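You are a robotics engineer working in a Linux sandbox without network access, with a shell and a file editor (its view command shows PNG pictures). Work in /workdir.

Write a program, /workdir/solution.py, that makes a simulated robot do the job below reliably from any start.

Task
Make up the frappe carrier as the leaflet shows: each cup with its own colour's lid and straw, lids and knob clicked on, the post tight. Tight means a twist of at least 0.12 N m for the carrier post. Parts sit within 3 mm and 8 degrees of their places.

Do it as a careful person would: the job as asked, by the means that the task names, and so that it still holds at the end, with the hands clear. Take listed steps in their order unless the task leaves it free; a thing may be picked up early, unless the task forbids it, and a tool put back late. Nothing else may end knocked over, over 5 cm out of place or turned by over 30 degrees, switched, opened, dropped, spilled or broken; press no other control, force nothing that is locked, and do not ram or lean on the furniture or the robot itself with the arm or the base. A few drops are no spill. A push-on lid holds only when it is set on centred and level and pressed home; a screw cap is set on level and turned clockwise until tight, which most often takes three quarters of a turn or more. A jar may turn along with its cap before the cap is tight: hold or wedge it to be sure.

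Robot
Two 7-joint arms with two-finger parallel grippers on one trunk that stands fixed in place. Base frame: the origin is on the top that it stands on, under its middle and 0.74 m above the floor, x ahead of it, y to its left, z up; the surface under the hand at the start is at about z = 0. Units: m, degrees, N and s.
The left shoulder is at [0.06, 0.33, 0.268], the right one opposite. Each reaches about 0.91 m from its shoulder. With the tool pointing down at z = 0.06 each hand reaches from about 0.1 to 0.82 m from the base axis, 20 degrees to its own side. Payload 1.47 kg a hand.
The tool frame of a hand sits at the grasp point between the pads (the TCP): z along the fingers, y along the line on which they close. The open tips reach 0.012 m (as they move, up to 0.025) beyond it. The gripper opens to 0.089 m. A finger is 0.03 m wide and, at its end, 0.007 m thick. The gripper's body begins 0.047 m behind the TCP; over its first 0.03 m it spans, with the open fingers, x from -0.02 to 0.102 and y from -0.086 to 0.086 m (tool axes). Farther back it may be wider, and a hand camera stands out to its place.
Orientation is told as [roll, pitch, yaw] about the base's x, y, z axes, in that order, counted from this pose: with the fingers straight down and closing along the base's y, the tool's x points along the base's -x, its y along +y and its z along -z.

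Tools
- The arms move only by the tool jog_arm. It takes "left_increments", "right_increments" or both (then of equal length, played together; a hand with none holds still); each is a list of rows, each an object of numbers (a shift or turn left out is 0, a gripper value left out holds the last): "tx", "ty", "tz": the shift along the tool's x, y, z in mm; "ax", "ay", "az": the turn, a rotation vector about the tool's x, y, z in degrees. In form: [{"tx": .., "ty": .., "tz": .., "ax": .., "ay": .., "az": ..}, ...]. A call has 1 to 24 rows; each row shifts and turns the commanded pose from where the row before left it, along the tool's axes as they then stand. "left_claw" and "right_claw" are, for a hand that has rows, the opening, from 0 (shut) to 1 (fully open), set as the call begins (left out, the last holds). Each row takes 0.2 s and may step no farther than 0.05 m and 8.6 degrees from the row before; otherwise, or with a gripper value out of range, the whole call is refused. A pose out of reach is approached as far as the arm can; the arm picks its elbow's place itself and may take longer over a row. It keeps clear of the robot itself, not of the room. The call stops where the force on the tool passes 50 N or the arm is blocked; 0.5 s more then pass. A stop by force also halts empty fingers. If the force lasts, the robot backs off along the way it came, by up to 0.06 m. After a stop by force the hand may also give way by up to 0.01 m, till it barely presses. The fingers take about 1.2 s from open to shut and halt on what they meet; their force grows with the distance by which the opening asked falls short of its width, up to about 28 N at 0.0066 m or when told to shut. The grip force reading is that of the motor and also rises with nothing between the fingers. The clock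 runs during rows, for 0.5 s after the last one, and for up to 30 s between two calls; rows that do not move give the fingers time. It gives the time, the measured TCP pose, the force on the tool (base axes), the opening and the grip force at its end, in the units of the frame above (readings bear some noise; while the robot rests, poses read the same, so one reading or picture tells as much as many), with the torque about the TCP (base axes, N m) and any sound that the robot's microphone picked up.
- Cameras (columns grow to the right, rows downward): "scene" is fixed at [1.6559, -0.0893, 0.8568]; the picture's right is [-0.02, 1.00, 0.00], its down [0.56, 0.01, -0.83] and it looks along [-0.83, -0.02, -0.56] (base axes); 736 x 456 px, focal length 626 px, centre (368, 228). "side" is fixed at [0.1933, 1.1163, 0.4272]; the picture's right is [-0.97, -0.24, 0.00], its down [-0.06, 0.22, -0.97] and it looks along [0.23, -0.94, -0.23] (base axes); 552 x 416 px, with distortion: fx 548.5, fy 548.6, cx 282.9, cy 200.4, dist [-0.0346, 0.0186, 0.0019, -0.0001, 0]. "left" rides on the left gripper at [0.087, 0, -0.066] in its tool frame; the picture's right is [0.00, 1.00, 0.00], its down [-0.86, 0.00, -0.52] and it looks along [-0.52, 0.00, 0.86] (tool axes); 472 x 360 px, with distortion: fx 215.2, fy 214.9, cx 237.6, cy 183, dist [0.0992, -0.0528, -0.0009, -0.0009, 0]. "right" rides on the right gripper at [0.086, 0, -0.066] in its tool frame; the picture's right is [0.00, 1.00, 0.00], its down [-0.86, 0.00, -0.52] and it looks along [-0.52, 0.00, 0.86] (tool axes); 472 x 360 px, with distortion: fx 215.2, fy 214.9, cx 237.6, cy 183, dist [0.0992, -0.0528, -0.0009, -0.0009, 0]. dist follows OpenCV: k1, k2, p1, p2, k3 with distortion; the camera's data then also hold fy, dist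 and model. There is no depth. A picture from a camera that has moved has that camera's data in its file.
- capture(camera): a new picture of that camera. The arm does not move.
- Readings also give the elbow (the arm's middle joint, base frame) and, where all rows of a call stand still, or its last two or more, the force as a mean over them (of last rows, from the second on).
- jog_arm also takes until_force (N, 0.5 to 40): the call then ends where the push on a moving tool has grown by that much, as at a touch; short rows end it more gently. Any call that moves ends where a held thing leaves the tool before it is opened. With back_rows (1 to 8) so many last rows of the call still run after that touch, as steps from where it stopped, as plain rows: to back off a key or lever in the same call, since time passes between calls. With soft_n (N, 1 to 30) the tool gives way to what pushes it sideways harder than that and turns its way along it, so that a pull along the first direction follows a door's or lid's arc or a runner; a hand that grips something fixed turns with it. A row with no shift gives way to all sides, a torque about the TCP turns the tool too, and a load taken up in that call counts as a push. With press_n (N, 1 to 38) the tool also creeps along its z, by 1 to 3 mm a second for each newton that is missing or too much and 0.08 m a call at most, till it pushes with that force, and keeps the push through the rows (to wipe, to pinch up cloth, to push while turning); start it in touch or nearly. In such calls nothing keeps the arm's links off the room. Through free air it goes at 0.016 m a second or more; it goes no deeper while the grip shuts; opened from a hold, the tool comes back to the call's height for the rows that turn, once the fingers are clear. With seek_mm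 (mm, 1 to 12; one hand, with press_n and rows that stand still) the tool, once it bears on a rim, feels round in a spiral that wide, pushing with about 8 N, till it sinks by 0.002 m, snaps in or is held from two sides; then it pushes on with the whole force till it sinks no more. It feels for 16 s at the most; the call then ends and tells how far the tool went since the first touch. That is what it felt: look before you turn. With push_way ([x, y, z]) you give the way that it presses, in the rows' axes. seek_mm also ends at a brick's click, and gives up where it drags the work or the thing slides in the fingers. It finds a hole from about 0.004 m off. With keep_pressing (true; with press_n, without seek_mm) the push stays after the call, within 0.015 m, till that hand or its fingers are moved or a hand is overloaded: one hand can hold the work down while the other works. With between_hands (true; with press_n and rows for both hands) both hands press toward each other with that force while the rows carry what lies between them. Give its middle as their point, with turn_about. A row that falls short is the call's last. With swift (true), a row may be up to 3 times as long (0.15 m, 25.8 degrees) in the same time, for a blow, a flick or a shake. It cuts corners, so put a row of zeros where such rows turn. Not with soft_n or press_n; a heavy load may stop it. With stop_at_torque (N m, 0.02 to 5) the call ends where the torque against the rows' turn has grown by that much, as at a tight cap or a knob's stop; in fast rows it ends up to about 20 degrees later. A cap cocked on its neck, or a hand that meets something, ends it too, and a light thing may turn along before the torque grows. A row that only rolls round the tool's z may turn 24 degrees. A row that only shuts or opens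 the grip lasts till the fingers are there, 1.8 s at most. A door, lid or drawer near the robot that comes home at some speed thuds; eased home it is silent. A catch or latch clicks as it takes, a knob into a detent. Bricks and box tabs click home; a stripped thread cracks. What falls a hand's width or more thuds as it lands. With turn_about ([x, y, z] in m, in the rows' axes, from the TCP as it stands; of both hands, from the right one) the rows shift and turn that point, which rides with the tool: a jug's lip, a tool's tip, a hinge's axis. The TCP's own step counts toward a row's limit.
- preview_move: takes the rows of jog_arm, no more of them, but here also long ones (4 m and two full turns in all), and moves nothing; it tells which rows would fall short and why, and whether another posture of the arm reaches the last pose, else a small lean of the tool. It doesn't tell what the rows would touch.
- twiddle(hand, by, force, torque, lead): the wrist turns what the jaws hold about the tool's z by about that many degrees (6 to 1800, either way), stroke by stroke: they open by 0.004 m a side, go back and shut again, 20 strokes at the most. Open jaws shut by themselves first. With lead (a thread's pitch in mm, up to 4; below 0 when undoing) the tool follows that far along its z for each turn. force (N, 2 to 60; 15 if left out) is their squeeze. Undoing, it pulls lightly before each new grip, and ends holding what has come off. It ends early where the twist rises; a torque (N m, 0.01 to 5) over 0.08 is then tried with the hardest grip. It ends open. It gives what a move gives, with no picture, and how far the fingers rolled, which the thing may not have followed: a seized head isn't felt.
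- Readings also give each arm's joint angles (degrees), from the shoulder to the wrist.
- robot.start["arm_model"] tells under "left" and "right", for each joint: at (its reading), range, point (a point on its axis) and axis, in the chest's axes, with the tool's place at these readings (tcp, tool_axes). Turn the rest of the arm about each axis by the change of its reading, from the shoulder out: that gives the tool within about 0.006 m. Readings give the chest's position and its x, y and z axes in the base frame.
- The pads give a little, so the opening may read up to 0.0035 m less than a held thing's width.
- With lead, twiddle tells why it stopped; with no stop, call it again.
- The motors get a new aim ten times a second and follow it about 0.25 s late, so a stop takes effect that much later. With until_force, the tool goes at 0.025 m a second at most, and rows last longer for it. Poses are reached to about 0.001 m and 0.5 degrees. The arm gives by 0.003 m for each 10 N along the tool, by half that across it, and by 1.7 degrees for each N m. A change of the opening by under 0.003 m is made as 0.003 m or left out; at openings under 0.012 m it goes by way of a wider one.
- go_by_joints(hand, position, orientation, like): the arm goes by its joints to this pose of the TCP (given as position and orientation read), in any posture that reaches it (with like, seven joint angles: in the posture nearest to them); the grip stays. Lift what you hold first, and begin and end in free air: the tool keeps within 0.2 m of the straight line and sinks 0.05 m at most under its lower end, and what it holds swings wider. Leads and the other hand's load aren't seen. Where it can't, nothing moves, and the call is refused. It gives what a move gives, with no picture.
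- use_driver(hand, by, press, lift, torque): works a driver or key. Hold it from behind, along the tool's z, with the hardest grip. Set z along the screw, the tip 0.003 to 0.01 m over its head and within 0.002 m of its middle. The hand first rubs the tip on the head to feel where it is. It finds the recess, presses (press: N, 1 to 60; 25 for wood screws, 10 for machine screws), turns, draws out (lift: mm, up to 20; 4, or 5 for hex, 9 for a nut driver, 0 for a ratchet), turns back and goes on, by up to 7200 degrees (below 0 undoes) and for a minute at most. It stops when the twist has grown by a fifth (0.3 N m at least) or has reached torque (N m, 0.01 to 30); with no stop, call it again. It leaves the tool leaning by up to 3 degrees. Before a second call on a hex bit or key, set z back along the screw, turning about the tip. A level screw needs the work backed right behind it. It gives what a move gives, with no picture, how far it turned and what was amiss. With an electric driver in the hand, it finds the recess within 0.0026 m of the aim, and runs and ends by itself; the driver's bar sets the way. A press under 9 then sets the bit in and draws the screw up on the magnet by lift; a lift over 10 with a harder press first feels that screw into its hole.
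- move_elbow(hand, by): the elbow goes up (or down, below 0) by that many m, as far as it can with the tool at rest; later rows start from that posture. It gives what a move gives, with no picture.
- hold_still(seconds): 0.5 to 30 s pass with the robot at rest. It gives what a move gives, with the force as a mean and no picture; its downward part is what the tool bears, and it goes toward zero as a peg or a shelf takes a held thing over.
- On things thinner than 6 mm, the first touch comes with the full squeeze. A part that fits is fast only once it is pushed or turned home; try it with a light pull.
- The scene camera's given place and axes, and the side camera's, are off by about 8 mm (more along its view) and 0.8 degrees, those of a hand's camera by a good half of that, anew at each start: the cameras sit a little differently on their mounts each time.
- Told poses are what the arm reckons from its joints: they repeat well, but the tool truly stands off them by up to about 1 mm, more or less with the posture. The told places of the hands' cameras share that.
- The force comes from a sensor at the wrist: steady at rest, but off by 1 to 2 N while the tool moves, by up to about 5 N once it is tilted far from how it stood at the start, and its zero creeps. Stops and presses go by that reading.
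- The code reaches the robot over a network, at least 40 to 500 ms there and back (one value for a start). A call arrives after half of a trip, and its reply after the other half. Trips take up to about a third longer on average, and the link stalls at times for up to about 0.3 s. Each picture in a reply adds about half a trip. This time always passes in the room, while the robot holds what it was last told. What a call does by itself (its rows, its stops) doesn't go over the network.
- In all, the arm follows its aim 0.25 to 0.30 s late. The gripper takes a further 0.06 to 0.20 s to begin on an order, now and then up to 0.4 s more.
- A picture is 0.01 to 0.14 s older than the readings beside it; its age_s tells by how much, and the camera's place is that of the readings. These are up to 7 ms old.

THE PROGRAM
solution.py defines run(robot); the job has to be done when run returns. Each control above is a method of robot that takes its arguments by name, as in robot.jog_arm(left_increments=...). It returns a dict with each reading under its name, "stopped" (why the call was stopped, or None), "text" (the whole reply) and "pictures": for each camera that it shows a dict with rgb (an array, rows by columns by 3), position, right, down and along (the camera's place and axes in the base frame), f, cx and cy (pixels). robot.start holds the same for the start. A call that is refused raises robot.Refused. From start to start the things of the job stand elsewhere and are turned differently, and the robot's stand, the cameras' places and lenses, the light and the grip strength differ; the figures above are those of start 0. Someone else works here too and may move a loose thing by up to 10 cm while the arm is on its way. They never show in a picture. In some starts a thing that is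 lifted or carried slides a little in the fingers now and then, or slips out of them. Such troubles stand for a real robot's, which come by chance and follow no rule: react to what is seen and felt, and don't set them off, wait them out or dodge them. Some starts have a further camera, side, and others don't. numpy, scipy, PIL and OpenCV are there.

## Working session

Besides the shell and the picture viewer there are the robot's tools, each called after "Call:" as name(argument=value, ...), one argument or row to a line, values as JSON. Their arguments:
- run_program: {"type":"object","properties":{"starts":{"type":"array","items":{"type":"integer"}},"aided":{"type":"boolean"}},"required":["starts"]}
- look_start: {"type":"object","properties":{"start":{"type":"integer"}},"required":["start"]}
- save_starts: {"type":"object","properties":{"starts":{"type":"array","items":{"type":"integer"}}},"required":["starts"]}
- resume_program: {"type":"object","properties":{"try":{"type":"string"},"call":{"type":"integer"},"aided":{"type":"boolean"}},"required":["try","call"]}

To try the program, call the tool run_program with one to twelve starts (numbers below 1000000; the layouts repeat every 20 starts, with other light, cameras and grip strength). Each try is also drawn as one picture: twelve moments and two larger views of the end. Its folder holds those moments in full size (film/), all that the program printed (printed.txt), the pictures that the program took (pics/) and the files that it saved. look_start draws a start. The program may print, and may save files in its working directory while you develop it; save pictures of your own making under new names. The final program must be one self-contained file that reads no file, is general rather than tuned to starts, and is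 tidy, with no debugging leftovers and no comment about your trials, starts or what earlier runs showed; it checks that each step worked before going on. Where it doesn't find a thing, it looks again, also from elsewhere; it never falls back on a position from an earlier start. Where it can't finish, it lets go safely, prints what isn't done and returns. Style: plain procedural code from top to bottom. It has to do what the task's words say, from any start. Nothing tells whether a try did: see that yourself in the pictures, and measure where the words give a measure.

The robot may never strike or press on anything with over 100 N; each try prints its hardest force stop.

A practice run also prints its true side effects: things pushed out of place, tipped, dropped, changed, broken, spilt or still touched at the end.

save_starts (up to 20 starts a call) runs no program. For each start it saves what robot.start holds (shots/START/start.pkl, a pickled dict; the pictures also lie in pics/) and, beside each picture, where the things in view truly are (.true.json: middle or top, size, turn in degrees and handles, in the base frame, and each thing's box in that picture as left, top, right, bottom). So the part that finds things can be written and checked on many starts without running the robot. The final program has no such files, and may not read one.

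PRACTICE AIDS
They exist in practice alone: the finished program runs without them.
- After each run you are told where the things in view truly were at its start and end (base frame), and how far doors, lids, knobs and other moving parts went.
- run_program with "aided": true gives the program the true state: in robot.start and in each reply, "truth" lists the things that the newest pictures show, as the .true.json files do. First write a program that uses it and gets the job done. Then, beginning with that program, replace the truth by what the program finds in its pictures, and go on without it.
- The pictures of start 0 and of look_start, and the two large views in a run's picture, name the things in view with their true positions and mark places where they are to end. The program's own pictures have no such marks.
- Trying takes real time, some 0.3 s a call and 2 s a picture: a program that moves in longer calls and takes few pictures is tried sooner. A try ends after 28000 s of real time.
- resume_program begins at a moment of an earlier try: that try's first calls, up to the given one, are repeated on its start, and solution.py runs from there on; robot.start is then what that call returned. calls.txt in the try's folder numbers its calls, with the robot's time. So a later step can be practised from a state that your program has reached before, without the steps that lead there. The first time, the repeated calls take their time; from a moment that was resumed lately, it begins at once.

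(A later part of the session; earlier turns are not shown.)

View /workdir/runs/014_start12/film.png

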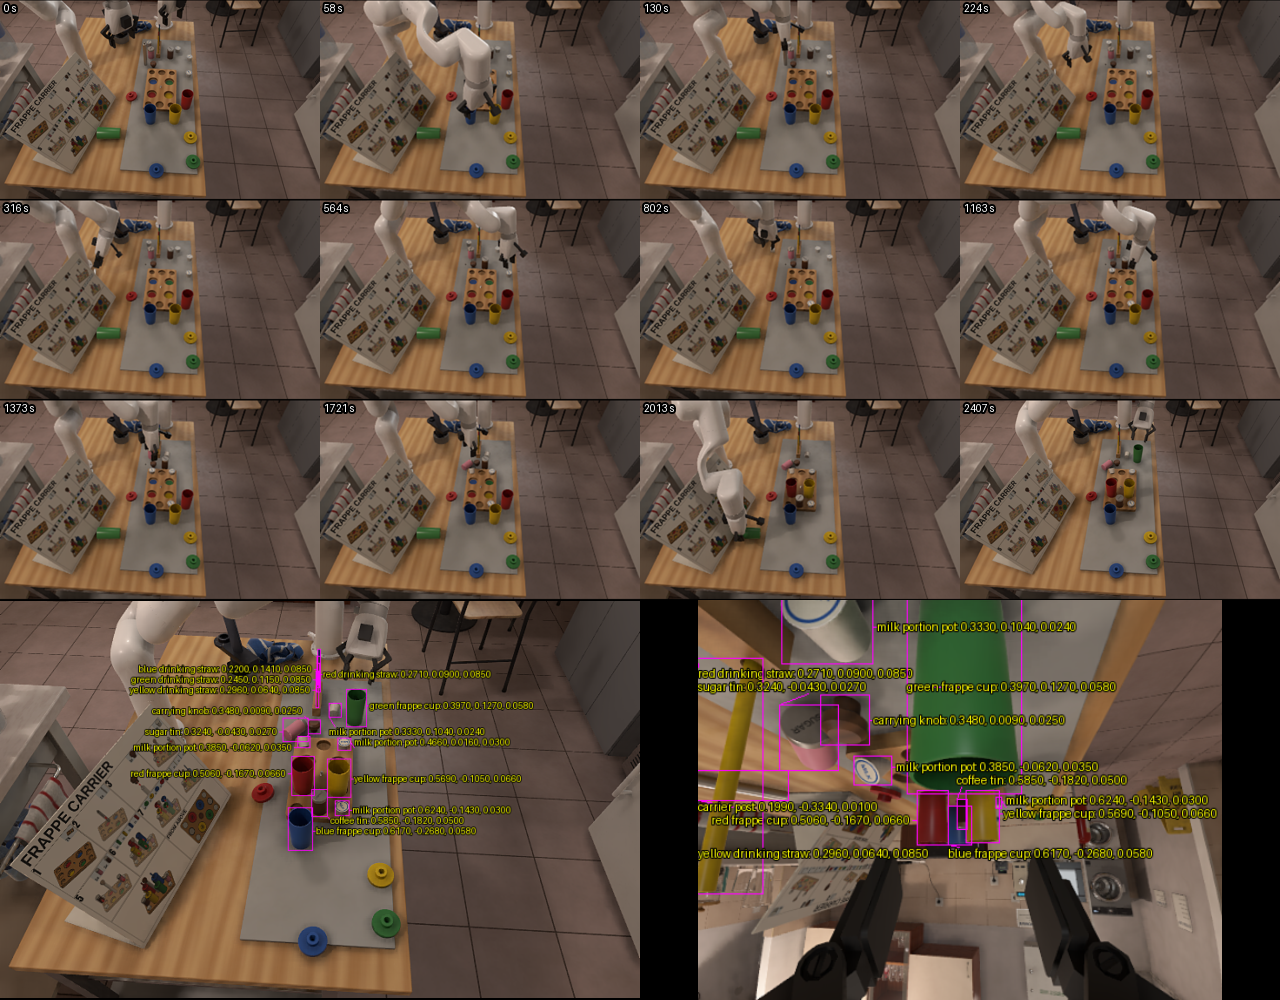

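```bash
cd /workdir; ls; wc -l src/*.py; cat src/a_kit.py src/b_see.py
```

```text
K
L
__pycache__
base0.py
dev.py
ed.py
env.sh
fake.py
geo.py
geo2.py
mk.py
pics
runs
shots
solution.py
src
start0
t1.py
tmp
tools.py
wrap.py
  266 src/a_kit.py
  334 src/b_see.py
  280 src/c_arm.py
  327 src/d_look.py
  449 src/e_job.py
 1656 total
"""Makes up the frappe carrier: post, knob, milk pots, tins, cups, lids and straws, in the leaflet's order.

Every part is a known solid of revolution. It is found by matching its outline and colour in the
hand camera's pictures, and it is looked at again before it is gripped, before it is put in, and after.
Lengths are in metres and in the base frame unless a comment says otherwise.
"""
import functools
import itertools

import cv2
import numpy as np
from scipy.spatial.transform import Rotation

UP = np.array([0.0, 0.0, 1.0])
COLOURS = ('red', 'yellow', 'green', 'blue')

# Ranges of hue, saturation and brightness; the mat counts as neutral and of brightness 1.
PAINTS = {
    'red': ((-6, 10), (0.4, 1.1), (0.15, 4)),
    'yellow': ((43, 58), (0.5, 1.1), (0.15, 4)),
    'green': ((85, 150), (0.2, 1.1), (0.15, 4)),
    'blue': ((205, 245), (0.22, 1.1), (0.15, 4)),
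    'pink': ((-28, -8), (0.2, 0.45), (0.5, 1.4)),
    'brown': ((11, 25), (0.17, 0.6), (0.2, 0.9)),
    'wood': ((27, 37), (0.28, 0.58), (0.6, 2)),
    'white': ((-90, 330), (-1, 0.18), (1.1, 4)),
    'ink': ((-90, 330), (0.28, 1.1), (0.1, 4)),
    'grey': ((-90, 330), (-1, 0.28), (0.5, 4)),
}

# The parts in the leaflet's order, with the corners of each one's profile: radius, height, how plain that ring is
# when it is no silhouette, and the paint of the face that begins there ('own' is the part's colour).
PROFILES = {
    'post': [(0, 0, 0, 'own'), (0.01, 0, 0.5, 'own'), (0.01, 0.15, 1, 'grey'), (0.004, 0.15, 0.3, None),
             (0.004, 0.162, 0.3, None), (0, 0.162, 0, None)],
    'knob': [(0, 0, 0, 'own'), (0.0105, 0, 0.5, 'own'), (0.0105, 0.014, 0, None), (0.018, 0.018, 0.2, 'own'),
             (0.018, 0.028, 0.2, None), (0.013, 0.033, 0.5, 'own'), (0, 0.033, 0, None)],
    'pot': [(0, 0, 0, 'own'), (0.014, 0, 0.5, 'own'), (0.0163, 0.027, 0, None), (0.0173, 0.028, 1, None),
            (0.0151, 0.028, 0.5, 'white'), (0, 0.028, 0, None)],
    'tin': [(0, 0, 0, 'own'), (0.0185, 0, 0.5, 'own'), (0.0185, 0.057, 0, None), (0.0194, 0.057, 1, None),
            (0.019, 0.068, 0.7, 'grey'), (0, 0.068, 0, None)],
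    'cup': [(0, 0, 0, 'own'), (0.023, 0, 0.5, 'own'), (0.0273, 0.1, 0, None), (0.0253, 0.1, 1, 'own'),
            (0, 0.1, 0, None)],
    'lid': [(0, 0, 0, 'own'), (0.03, 0, 0.3, None), (0.03, 0.009, 0.3, 'own'), (0.0125, 0.009, 0.3, 'own'),
            (0.0125, 0.023, 0.4, None), (0.0064, 0.023, 1, None), (0, 0.023, 0, None)],
    'straw': [(0, 0, 0, None), (0.0036, 0, 0.5, 'own'), (0.0036, 0.15, 0.3, None), (0.0028, 0.15, 0.6, None),
              (0, 0.15, 0, None)],
}
SHAPES = {kind: np.array([row[:2] for row in rows], float) for kind, rows in PROFILES.items()}

# The carrier's own x points to its blue and green end, its y to the red and blue side.
CUP_WELLS = {'red': (-0.046, 0.044), 'yellow': (-0.046, -0.044), 'green': (0.046, -0.044), 'blue': (0.046, 0.044)}
TIN_WELLS = {'brown': (-0.112, 0.0), 'pink': (0.112, 0.0)}
POT_WELLS = [(-0.112, -0.056), (-0.112, 0.056), (0.112, -0.056), (0.112, 0.056)]
WELLS = [(xy, radius) for group, radius in ((CUP_WELLS.values(), 0.0253), (TIN_WELLS.values(), 0.02), (POT_WELLS, 0.0157))
         for xy in group]
WELL_FLOOR = 0.016
FLOOR = 0.002  # Thickness of the floor of a cup, and of the rack.
LID_OVERLAP = 0.0065
# Half length, half width and the height of the top of the flat things.
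SLABS = {'mat': (0.44, 0.16, 0.008), 'carrier': (0.14, 0.0825, 0.0275), 'rack': (0.073, 0.012, 0.04)}
# The leaflet: half width, length up its slope, the slope's angle and the height of its foot.
LEAFLET = (0.21, 0.297, np.radians(60), 0.01)

# Where a part may be gripped: the height on its axis, its width there, and how deep that point lies between the pads.
# The first two grips serve to put it in its place, the others only to turn it over or to get it out of a tight spot.
GRIPS = {
    'post': [(0.128, 0.02, 0.016), (0.128, 0.02, 0.007), (0.08, 0.02, 0.007), (0.03, 0.02, 0.007)],
    'knob': [(0.023, 0.036, 0.010), (0.023, 0.036, 0.006), (0.005, 0.021, 0.005)],
    'pot': [(0.0265, 0.035, 0.009), (0.0265, 0.035, 0.006), (0.005, 0.03, 0.006), (0.019, 0.035, 0.004)],
    'tin': [(0.061, 0.039, 0.014), (0.061, 0.039, 0.008), (0.032, 0.037, 0.008), (0.008, 0.037, 0.008)],
    'cup': [(0.092, 0.055, 0.012), (0.078, 0.054, 0.012), (0.05, 0.052, 0.01), (0.01, 0.048, 0.01)],
    'lid': [(0.018, 0.025, 0.007), (0.019, 0.025, 0.005), (0.0045, 0.06, 0.003)],
    'straw': [(0.138, 0.008, 0.008), (0.138, 0.008, 0.003), *[(height, 0.008, 0.003) for height in (0.11, 0.075, 0.04, 0.012)]],
}
# How far the tool may lean from a part's axis while it puts the part in its place (degrees).
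LEANS = {'post': 62, 'knob': 12, 'pot': 47, 'tin': 47, 'cup': 47, 'lid': 12, 'straw': 92}
# How a part may be left on the way, the most useful first: its tilt as it is let go and once it has settled, and how far it sinks.
RELEASES = {
    'post': [(0, 0, 0), (90, 90, 0)],
    'knob': [(0, 0, 0), (68, 68, 0), (90, 68, 0), (180, 180, 0)],
    'pot': [(0, 0, 0), (83, 83, 0), (22, 0, 0), (105, 83, 0), (180, 180, 0)],
    'tin': [(0, 0, 0), (89, 89, 0), (180, 180, 0)],
    'cup': [(0, 0, 0), (87.5, 87.5, 0), (180, 180, 0)],
    'lid': [(0, 0, 0), (40, 0, 0), (58, 0, 0.046), (180, 180, 0)],
    'straw': [(90, 90, 0)],
}
# How far off a part may be and still go into its seat, and how wide the chamfer round the seat is.
SEATS = {'post': (0.001, 0.001), 'knob': (0.0005, 0.002), 'pot': (0.0013, 0.002), 'tin': (0.0013, 0.002),
         'cup': (0.0018, 0.002), 'lid': (0.0013, 0), 'straw': (0.0019, 0)}
# The least score of a part in its place that leaves no doubt.
PLAIN = {'post': 0.55, 'knob': 0.55, 'pot': 0.7, 'tin': 0.55, 'cup': 0.65, 'lid': 0.55, 'straw': 0.4}
# The hand behind the fingers, as boxes in tool axes: palm, body, plug, camera, its stalk, wrist.
HAND = [[(-0.02, -0.052, -0.077), (0.02, 0.052, -0.047)], [(-0.0375, -0.052, -0.15), (0.0375, 0.052, -0.077)],
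        [(-0.057, -0.035, -0.118), (-0.0375, 0.035, -0.076)], [(0.07, -0.024, -0.1), (0.113, 0.024, -0.053)],
        [(0.0375, -0.015, -0.155), (0.09, 0.015, -0.085)], [(-0.042, -0.042, -0.22), (0.042, 0.042, -0.15)]]
# The robot's own mast, its foot and its padding: x, y, radius, top.
STAND = [(0.0, 0.0, 0.025, 0.9), (0.0, 0.0, 0.06, 0.1), (-0.055, 0.13, 0.075, 0.04), (-0.07, 0.12, 0.06, 0.075)]
FULL_GAP = 0.089
OTHER = {'left': 'right', 'right': 'left'}
TROUBLES = (RuntimeError, ValueError)

# What is known so far. A thing is a dict: p is the middle of its foot and a its axis
# (for a flat thing, its own x); p is None while it is not known where it is.
things = {}
state = {}
random = np.random.default_rng(0)


# ---------------------------------------------------------------- geometry

def unit(v):
    return v / np.maximum(np.linalg.norm(v, axis=-1, keepdims=True), 1e-9)


def turned(vector):
    """The rotation matrices of rotation vectors."""
    vector = np.asarray(vector, float)
    return Rotation.from_rotvec(vector.reshape(-1, 3)).as_matrix().reshape(vector.shape[:-1] + (3, 3))


def level(angle):
    """Level unit vectors with these headings."""
    angle = np.asarray(angle, float)
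    return np.stack([np.cos(angle), np.sin(angle), 0 * angle], -1)


def frame(flat):
    return np.stack([flat['a'], np.cross(UP, flat['a']), UP], 1)


def on_carrier(x, y, z):
    return things['carrier']['p'] + frame(things['carrier']) @ [x, y, z]


def size(thing):
    """Greatest radius and height of a part."""
    return SHAPES[thing['kind']].max(0)


def middle(thing):
    return thing['p'] + thing['a'] * size(thing)[1] / 2


def tilt(axis):
    return np.degrees(np.arccos(np.clip(axis[..., 2], -1, 1)))


def parts():
    """The parts whose place is known."""
    return [t for t in things.values() if t['kind'] in SHAPES and t['p'] is not None]


def inside(name, xy):
    """How far points lie inside the outline of a flat thing."""
    slab = things[name]
    local = np.abs((xy[..., :2] - slab['p'][:2]) @ frame(slab)[:2, :2])
    return np.minimum(SLABS[name][0] - local[..., 0], SLABS[name][1] - local[..., 1])


def rings(shape, axis, count=12):
    """Points round the corners of a profile, from the part's foot; each ring begins at its lowest point."""
    low = unit(np.cross(axis, np.cross(axis, UP + [1e-6, 0, 0])))
    angle = np.arange(count)[:, None] * 2 * np.pi / count
    spokes = np.cos(angle) * low[..., None, :] + np.sin(angle) * np.cross(axis, low)[..., None, :]
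    return shape[:, 0, None, None] * spokes[..., None, :, :] + shape[:, 1, None, None] * axis[..., None, None, :]


@functools.lru_cache(None)
def piece_rims(kind, step):
    """Radius and height of both rims of each of the short pieces that make up a part."""
    shape, rims = SHAPES[kind][1:-1], []
    for low, high in zip(shape, shape[1:]):
        cuts = np.linspace(low, high, int(np.ceil((high[1] - low[1]) / step)) + 1)
        rims += [rim for pair in zip(cuts, cuts[1:]) for rim in pair]
    return np.array(rims)


def slices(thing):
    """A part as a stack of short pieces, each given by 24 points on its two rims."""
    return thing['p'] + rings(piece_rims(thing['kind'], 0.02), thing['a']).reshape(-1, 24, 3)


def slab_corners(name):
    signs = np.array([[1, 1, 1], [1, -1, 1], [-1, -1, 1], [-1, 1, 1]])
    return things[name]['p'] + (signs * SLABS[name]) @ frame(things[name]).T


def on_leaflet(across, up):
    """Points of the leaflet's face in its own frame."""
    across, up = np.broadcast_arrays(across, up)
    return np.stack([across, up * np.cos(LEAFLET[2]), LEAFLET[3] + up * np.sin(LEAFLET[2])], -1)


def finger_reach(gap):
    """How far the finger tips reach beyond the TCP at this opening."""
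    return np.sqrt(0.055 ** 2 - (gap / 2 - 0.009) ** 2) - 0.03


def finger_boxes(gap):
    """Both fingers as boxes in tool axes: tips, middles, knuckles."""
    end, y = finger_reach(gap), gap / 2
    boxes = [[(-0.015, y, end - 0.018), (0.015, y + 0.008, end)],
             [(-0.015, y, end - 0.042), (0.015, y + 0.017, end - 0.018)],
             [(-0.015, y, -0.077), (0.015, y + 0.042, end - 0.042)]]
    return np.array([np.array(box) * [1, side, 1] for box in boxes for side in (1, -1)])


def fill(image, pixels, value):
    hull = cv2.convexHull(np.clip(np.round(pixels), -8000, 8000).astype(np.int32))
    cv2.fillConvexPoly(image, hull, float(value))


def cells(points):
    """Where points lie on a height map, whose cells are 2 mm wide."""
    return (points[..., :2] + np.float32([0.3, 1.0])) / np.float32(0.002)


def height_at(heights, points):
    """What a height map holds under rows of points."""
    return cv2.remap(heights, np.ascontiguousarray(cells(points), np.float32), None, cv2.INTER_NEAREST)


def disc(x, y, radius, height):
    return [x, y, height] + radius * level(np.arange(16) * np.pi / 8)


def height_map(skip, columns=(), leaflet_margin=0.0):
    """The height of all known things but one, and of some columns (x, y, radius, top)."""
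    base = [slab_corners(name) for name in ('mat', 'carrier') if things[name]['p'] is not None]
    base += [disc(*on_carrier(*well, 0)[:2], radius, WELL_FLOOR) for well, radius in WELLS if things['carrier']['p'] is not None]
    pieces = [piece for other in parts() if other is not skip and not other['held'] for piece in slices(other)]
    pieces += [disc(*column) for column in columns] + ([slab_corners('rack')] if things['rack']['p'] is not None else [])
    leaflet = things['leaflet']
    for up in np.linspace(0, LEAFLET[1], 40) if leaflet['p'] is not None else []:
        strip = on_leaflet(np.array([-1, 1, 1, -1]) * LEAFLET[0], [up, up, LEAFLET[1] + 0.01, LEAFLET[1] + 0.01])
        strip[:, 2] = strip[0, 2] + leaflet_margin
        pieces.append(leaflet['p'] + strip @ frame(leaflet).T)
    layers = np.zeros((2, 900, 750), np.float32)
    for layer, group in zip(layers, (base, sorted(pieces, key=lambda piece: piece[:, 2].max()))):
        for piece in group:
            fill(layer, cells(piece), piece[:, 2].max())
    return layers.max(0)


def relief(thing):
    """The height of what a thing could rest on, drawn a little slim so that it may also lean against it."""
    return cv2.erode(height_map(thing, leaflet_margin=-0.008), np.ones((3, 3), np.uint8))


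def rest(thing, xy, axes, floor):
    """The foot points of a thing that rests on a height map with these axes and its middle over these points."""
    if thing['kind'] not in SHAPES:
        return np.column_stack([xy, np.zeros(len(xy))])
    foot = xy - axes[:, :2] * size(thing)[1] / 2
    rims = rings(np.unique(piece_rims(thing['kind'], 0.011), axis=0), axes, 4).reshape(len(xy), -1, 3)
    height = (height_at(floor, foot[:, None] + rims[..., :2]) - rims[..., 2]).max(1)
    racked = (thing['kind'] == 'straw') & (axes[:, 2] > 0.98)
    return np.column_stack([foot, np.where(racked, SLABS['mat'][2] + FLOOR, height)])


def would_tip(thing, xy, axes, floor):
    """In which of these resting poses a part would sink by leaning more or less."""
    half, steeper = size(thing)[1] / 2, unit(np.cross(axes, np.cross(UP, axes)))
    now, *others = [rest(thing, xy, a, floor)[:, 2] + half * a[:, 2] for a in (unit(axes + k * steeper) for k in (0, 0.2, -0.2))]
    return (np.minimum(*others) < now - 0.012 * np.hypot(size(thing)[0], half)) & (tilt(axes) > 10)


# ---------------------------------------------------------------- pictures

def make_view(hand, picture, tool, gap):
    """An undistorted picture with its field of edge directions and the pose that it was taken from."""
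    lens = np.array([[picture['f'], 0, picture['cx']], [0, picture.get('fy', picture['f']), picture['cy']], [0, 0, 1]])
    rows, columns = picture['rgb'].shape[:2]
    u, v = cv2.initUndistortRectifyMap(lens, np.array(picture.get('dist', np.zeros(5)), float), None, lens,
                                       (columns, rows), cv2.CV_32FC1)
    image = cv2.remap(picture['rgb'].astype(np.float32), u, v, cv2.INTER_CUBIC, borderMode=cv2.BORDER_REPLICATE)
    image = cv2.GaussianBlur(image, (0, 0), 0.7)
    du, dv = cv2.Sobel(image, -1, 1, 0) / 8, cv2.Sobel(image, -1, 0, 1) / 8
    uu, vv, uv = (du * du).sum(2), (dv * dv).sum(2), (du * dv).sum(2)
    edges = cv2.GaussianBlur(np.stack([uu - vv, 2 * uv], 2) / (uu + vv + 40)[..., None], (0, 0), 0.7)
    return dict(hand=hand, image=image, edges=edges, tool=tool, gap=gap, load=[], lens=lens,
                valid=(u > 2) & (v > 2) & (u < columns - 3) & (v < rows - 3), eye=np.array(picture['position'], float),
                axes=np.stack([picture['right'], picture['down'], picture['along']], 1))


def camera(view):
    """The camera's place and axes, corrected for how it sits on its mount."""
    mount = state['mount'][view['hand']]
    return view['eye'] + view['axes'] @ mount[:3], view['axes'] @ turned(mount[3:])
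< truncated lines 320-398 >
...   spots += [(on_leaflet(u, s), 'ink') for u, s in ((-0.15, 0.215), (-0.05, 0.12), (-0.108, 0.04), (0.07, 0.045), (0.13, 0.045))]
        spots += [((u, -0.015, 0), 'wood') for u in (-0.18, -0.06, 0.06, 0.18)]
    else:
        x, y, z = SLABS[kind]
        lines = [[(x - 0.015, y, z), (0.015 - x, y, z)], [(-x, y - 0.015, z), (-x, 0.015 - y, z)]]
        lines = [np.array(line) * [sign, sign, 1] for line in lines for sign in (1, -1)]
        spots = [((u, v, z), 'grey') for u in (-0.42, -0.2, 0.2, 0.42) for v in (-0.14, 0.14)]
    wells = WELLS if kind == 'carrier' else []
    if kind == 'carrier':
        spots = [((u, v, z), 'wood') for u in (-0.083, 0, 0.083) for v in (-0.07, 0.07)]
        spots += [((u + d, v, WELL_FLOOR + 0.002), colour) for colour, (u, v) in CUP_WELLS.items() for d in (-0.006, 0.006)]
    spacing = (sum(np.linalg.norm(b - a) for a, b in lines) + sum(2 * np.pi * radius for _, radius in wells)) / count
    rows = []
    for a, b in lines:
        n = max(1, round(np.linalg.norm(b - a) / spacing))
        rows += [[*(a + (b - a) * (i + 0.5) / n), *unit(b - a)] for i in range(n)]
    for (u, v), radius in wells:
        n = max(2, round(2 * np.pi * radius / spacing))
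        rows += [[*([u, v, z] + radius * spoke), *np.cross(spoke, UP)] for spoke in level(np.arange(n) * 2 * np.pi / n)]
    rows += [[*spot, 1, 0, 0] for spot, _ in spots]
    return np.array(rows, np.float32), np.array([paint for _, paint in spots])


def outline(kind, p, a, eye, count):
    """Model points, tangents and weights (0 where unseen) for many poses, and the paints of the last points."""
    p, a = p.astype(np.float32), a.astype(np.float32)
    if kind not in SHAPES:
        rows, paints = flat_model(kind, count)
        axes = np.stack([a, np.cross(UP, a), np.broadcast_to(UP, a.shape)], 1).astype(np.float32)
        return p[:, None] + rows[:, :3] @ axes, rows[:, 3:] @ axes, np.ones((len(p), len(rows)), np.float32), paints
    rows, paints = solid_model(kind, count)
    r, z, angle, side, plain, r1, z1, r2, z2 = rows.T
    sight = eye.astype(np.float32) - p
    high = np.sum(sight * a, 1, keepdims=True)
    toward = sight - high * a
    far = np.linalg.norm(toward, axis=1, keepdims=True) + 1e-6
    axes = np.stack([toward / far, np.cross(a, toward / far), a], 1)
    graze = (r - z1 * (high - z) / np.maximum(r1, 1e-6)) / far
    cos = np.where(side != 0, np.clip(graze, -1, 1), np.cos(angle))
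    sin = np.where(side != 0, side * np.sqrt(1 - cos * cos), np.sin(angle))
    facing, next_facing = (nr * (far * cos - r) + nz * (high - z) for nr, nz in ((r1, z1), (r2, z2)))
    first, second = facing > 0, next_facing > 0
    weight = np.where(side != 0, np.abs(graze) < 1, np.where(first & second, plain, first | second))
    weight[:, -len(paints):] *= np.clip(2.5 * facing[:, -len(paints):] / np.hypot(far, high) - 0.25, 0, 1)
    for radius, height in SHAPES[kind][1:-1].astype(np.float32):
        share = (height - z) / (high - z + 1e-7)
        beside = (r * cos * (1 - share) + share * far) ** 2 + (r * sin * (1 - share)) ** 2
        weight = weight * ~((share > 1e-4) & (share < 1) & (beside < (radius - 2e-4) ** 2))
    points = np.stack([r * cos, r * sin, z + 0 * cos], 2)
    tangents = np.where(side[:, None] != 0, np.stack([-z1 * cos, -z1 * sin, r1 + 0 * cos], 2), np.stack([-sin, cos, 0 * cos], 2))
    return p[:, None] + points @ axes, tangents @ axes, weight.astype(np.float32), paints


def has_paint(view, pixels, name, shade=1):
    """From 0 to 1, how well the colours at these pixels agree with a paint; shade is how much darker they may be."""
    if name == 'steel':  # It mirrors the mat or the table.
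        return np.maximum(has_paint(view, pixels, 'grey', shade), has_paint(view, pixels, 'wood', shade / 2))
    colours = (sample(view['image'], pixels) + 8) / (state['white'][view['hand']] + 8)
    values = cv2.cvtColor(colours.astype(np.float32), cv2.COLOR_RGB2HSV)
    values[..., 0] = (values[..., 0] + 60) % 360 - 60
    low, high = np.transpose(PAINTS[name])
    return np.clip(1 + np.minimum(values - low * (1, 1, shade), high - values) / (5, 0.08, 0.15 * shade), 0, 1).prod(-1)


def rate(thing, p, a, views, covers, count):
    """How well poses of a thing agree with the pictures (up to 1), and how many pictures' worth of it is in sight."""
    edge, sight, paint = np.zeros(len(p)), np.zeros(len(p)), {}
    for view, hidden in zip(views, covers):
        pixels, margin = (project(view, p + a * size(thing)[1] / 2), 100) if thing['kind'] in SHAPES else (project(view, p), 2000)
        near = np.flatnonzero(np.all((pixels > -margin) & (pixels < np.add(hidden.shape[::-1], margin)), 1))
        for chunk in np.array_split(near, len(near) * count // 100000 + 1) if len(near) else []:
            points, tangents, weight, paints = outline(thing['kind'], p[chunk], a[chunk], camera(view)[0], count)
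            pixels, normals = project(view, points, tangents)
            shown = weight * (sample(hidden, pixels, 9) < points[..., 2])
            n = points.shape[1] - len(paints)
            field, u, v = sample(view['edges'], pixels[:, :n]), normals[:, :n, 0], normals[:, :n, 1]
            share = shown[:, :n] / (weight[:, :n].sum(1, keepdims=True) + 1e-6)
            edge[chunk] += np.sum(share * (field[..., 0] * (u * u - v * v) + field[..., 1] * 2 * u * v), 1)
            sight[chunk] += share.sum(1)
            shade = 0.45 if np.linalg.norm(p[chunk] - view['eye'], axis=1).mean() < 0.21 else 1
            for name in set(paints):
                columns = n + np.flatnonzero(paints == name)
                colour = thing['colour'] if name == 'own' else name
                unsure = colour not in COLOURS and (thing['held'] or thing['placed'])  # It mirrors what is round it.
                agrees = 1 if unsure else has_paint(view, pixels[:, columns], colour, shade)
                totals = paint.setdefault(name, np.zeros((2, len(p))))
                totals[:, chunk] += np.sum(shown[:, columns] * agrees, 1), shown[:, columns].sum(1)
    doubt = sum(np.log(0.05 + 0.95 * good / (every + 1e-6)) * every / (every + 0.5) for good, every in paint.values())
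    judged = sum(every / (every + 0.5) for _, every in paint.values())
    return np.exp((doubt - 0.02) / (judged + 0.03)) * (0.25 + 0.75 * edge / (sight + 0.02)), sight


def match(thing, views):
    """How well the thing's present pose agrees with the pictures, and how much of it they show."""
    score, sight = rate(thing, thing['p'][None], thing['a'][None], views, [cover(view, thing) for view in views], 100)
    return score[0], sight[0]


def coloured_spots(thing, views, covers, spots, floor, heights):
    """The spots over which the part's colour shows at one of these heights above the floor."""
    rows = np.resize(spots, (len(spots) // 1000 + 1, 1000, 2))
    points = np.concatenate([np.dstack([rows, height_at(floor, rows) + height]) for height in heights])
    good, every = 0, 0
    for view, hidden in zip(views, covers):
        pixels = project(view, points)
        shown = sample(hidden, pixels, 9) < points[..., 2]
        good, every = good + shown * has_paint(view, pixels, thing['colour']), every + shown
    share = (good / (every + 0.5)).reshape(len(heights), -1).max(0)[:len(spots)]
    return spots[share >= 0.4 * share.max()]


def search(thing, views, spots, tipped=False, axes=None):
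    """The best pose of a resting thing, evolved from first guesses with its middle over these spots."""
    covers, solid, floor = [cover(view, thing) for view in views], thing['kind'] in SHAPES, relief(thing)

    def any_axes(n):
        if not solid:
            return level(random.uniform(0, 2 * np.pi, n))
        lean = np.radians(random.choice([0, 20, 20, 40, 55, 70, 85, 85, 85, 90, 90, 105, 140, 180], n) * tipped)[:, None]
        return np.cos(lean) * UP + np.sin(lean) * level(random.uniform(0, 2 * np.pi, n))

    if solid:
        spots = coloured_spots(thing, views, covers, spots, floor, (0.005, 0.022, 0.047, 0.07) if tipped else (size(thing)[1] * 0.6,))
        spots = np.tile(spots, (np.clip(8000 // len(spots), 1, 200) if tipped else 1, 1))
    free = [1, 1, 0] if not solid else [tipped] * 3
    xy, axes = spots, any_axes(len(spots)) if axes is None else np.broadcast_to(axes, (len(spots), 3))
    stages = [(150, 1.0), (60, 0.8), (30, 0.6), (12, 0.4), (6, 0.25), (3, 0.15), (1, 0)] if any(free) else [(30, 0.6), (6, 0.3), (1, 0)]
    for stage, (keep, spread) in enumerate(stages):
        p = np.concatenate([rest(thing, xy[i:i + 5000], axes[i:i + 5000], floor) for i in range(0, len(xy), 5000)])
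        scores, sight = rate(thing, p, axes, views, covers, (70 if stage else 30) * (1 if solid else 2))
        if tipped and stage:
            scores *= np.where(would_tip(thing, xy, axes, floor), 0.8, 1)
        order = np.argsort(-scores * sight / (sight + 0.3))[:5000]
        if keep == 1:
            return scores[order[0]], p[order[0]], axes[order[0]]
        cells = np.round(np.column_stack([xy[order] / 0.01, axes[order] * 2]) / spread)
        best = order[np.sort(np.unique(cells, axis=0, return_index=True)[1])[:keep]]
        brood = max(12, 400 // keep)
        noise = random.normal(size=(len(best) * brood, 5)) * spread * random.uniform(0.2, 1.5, (len(best) * brood, 1))
        noise[::brood] = 0
        xy = np.repeat(xy[best], brood, 0) + noise[:, :2] * (0.005 if solid else 0.012)
        axes = unit(np.repeat(axes[best], brood, 0) + noise[:, 2:] * free * (0.2 if solid else 0.08))
        if tipped and spread > 0.5:
            axes[1::3] = any_axes(len(axes[1::3]))


def edge_offsets(thing, view, hidden, reach):
    """How far the picture's edges lie from the outline (pixels), their weights, and how a shift of each point changes that."""
    eye, axes = camera(view)
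    points, tangents, weight, paints = outline(thing['kind'], thing['p'][None], thing['a'][None], eye, 200 if thing['kind'] in SHAPES else 400)
    points, tangents, weight = (values[0, :-len(paints)] for values in (points, tangents, weight))
    pixels, normals = project(view, points, tangents)
    steps = np.arange(-reach - 1, reach + 1.01, 0.5)
    strip = sample(view['image'], pixels[:, None] + steps[:, None] * normals[:, None])
    change, steps = strip[:, 2:] - strip[:, :-2], steps[2:-2]
    # The carrier's top is brighter and redder than its wells, its sides and the mat.
    strength = np.maximum(0, change @ [0.9, 0.3, -0.2]) if thing['kind'] == 'carrier' else np.linalg.norm(change, axis=2)
    before, here, after = strength[:, :-2], strength[:, 1:-1], strength[:, 2:]
    peaks = here * (here >= before) * (here >= after)
    best = np.arange(len(points)), np.argmax(np.sqrt(peaks) * np.exp(-0.8 * (steps / reach) ** 2), 1)
    offsets = steps[best[1]] + 0.25 * (before - after)[best] / np.minimum((before - 2 * here + after)[best], -1e-6)
    weight = weight * (sample(hidden, pixels[None], 9)[0] < points[:, 2]) * np.clip((peaks[best] - 3) / 9, 0, 1)
    local = (points - eye) @ axes
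    depth = np.maximum(local[:, 2:], 0.005)
    slope = np.column_stack([normals, -np.sum(normals * local[:, :2] / depth, 1)]) * view['lens'][0, 0] / depth
    return points, offsets * (weight > 0), weight, slope @ axes.T


def fit(thing, views, play, reaches=(3, 2, 1.5, 1.5), axes=np.eye(3), pivot=None, mount=False):
    """Pulls the thing's outline onto the edges in the pictures; with mount, the camera's seat is fitted too.

    play is how far the thing may be off: along the axes, then round them (radians) about the pivot.
    A part may also look a little thicker or thinner than it is.
    """
    pivot = thing['p'] if pivot is None else pivot
    stiffness = 1 / np.r_[play, 3e-4 if thing['kind'] in SHAPES else 1e-6, [0.008] * 3 + [0.01] * 3 if mount else []] ** 2
    moved = np.r_[np.zeros(7), state['mount'][views[0]['hand']] if mount else []]
    for reach in reaches:
        rows, offsets, weights = [], [], []
        for view in views:
            points, offset, weight, slope = edge_offsets(thing, view, cover(view, thing), reach)
            eye, seat = camera(view)
            outward = unit(np.cross(np.cross(thing['a'], points - thing['p']), thing['a']))
            columns = [slope @ axes, np.cross(points - pivot, slope) @ axes, np.sum(slope * outward, 1, keepdims=True)]
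            rows.append(np.hstack(columns + ([-slope @ seat, -np.cross(points - eye, slope) @ seat] if mount else [])))
            offsets.append(offset)
            weights.append(weight)
        rows, offsets, weights = np.vstack(rows), np.concatenate(offsets), np.concatenate(weights)
        step, moved[6] = np.zeros(len(moved)), 0
        for width in (reach, reach / 2, reach / 3, reach / 3):
            weighted = rows.T * 0.5 * weights / (1 + ((offsets - rows @ step) / width) ** 2)
            step = np.linalg.solve(weighted @ rows + np.diag(stiffness), weighted @ offsets - stiffness * moved)
        moved += step
        turn = turned(axes @ step[3:6])
        thing['p'], thing['a'] = pivot + axes @ step[:3] + turn @ (thing['p'] - pivot), turn @ thing['a']
        pivot = pivot + axes @ step[:3]
        if mount:
            state['mount'][views[0]['hand']] = moved[7:].copy()


def spots_round(centre, radius, step):
    grid = np.mgrid[-radius:radius:step, -radius:radius:step].reshape(2, -1).T
    return centre[:2] + grid[np.linalg.norm(grid, axis=1) <= radius]


def list_things():
    things.clear()
    names = [(kind, kind, 'grey') for kind in ('carrier', 'mat', 'leaflet', 'rack')]
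    names += [(f'{colour} {kind}', kind, colour) for kind in ('cup', 'lid', 'straw') for colour in COLOURS]
    names += [('sugar tin', 'tin', 'pink'), ('coffee tin', 'tin', 'brown'), ('knob', 'knob', 'brown'), ('post', 'post', 'steel')]
    names += [(f'milk pot {n}', 'pot', 'grey') for n in range(1, 5)]
    for name, kind, colour in names:
        things[name] = dict(name=name, kind=kind, colour=colour, p=None, a=UP, held=None, placed=False,
                            score=0, moved=0, studied=0, faint=False, tries=0)


def balance(views):
    """Takes the bare mat in these pictures of one camera as its neutral colour."""
    mat = things['mat']
    points = mat['p'] + random.uniform([-1, -1, 1], [1, 1, 1], (1, 800, 3)) * SLABS['mat'] @ frame(mat).T
    colours = [sample(view['image'], project(view, points))[sample(cover(view, mat), project(view, points), 9) < 0] for view in views]
    state['white'][views[0]['hand']] = np.median(np.concatenate(colours), 0)


def find(thing, views, spots, sure=0.75):
    """The score and the best pose of a part over these spots; standing is tried first, and preferred."""
    best = search(thing, views, spots)
    for where in (spots_round(best[1], 0.016, 0.004), spots[::2]):
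        if best[0] < sure:
            other = search(thing, views, where, True)
            best = other if other[0] > best[0] + 0.03 and tilt(other[2]) > 6 else best
    return best
```

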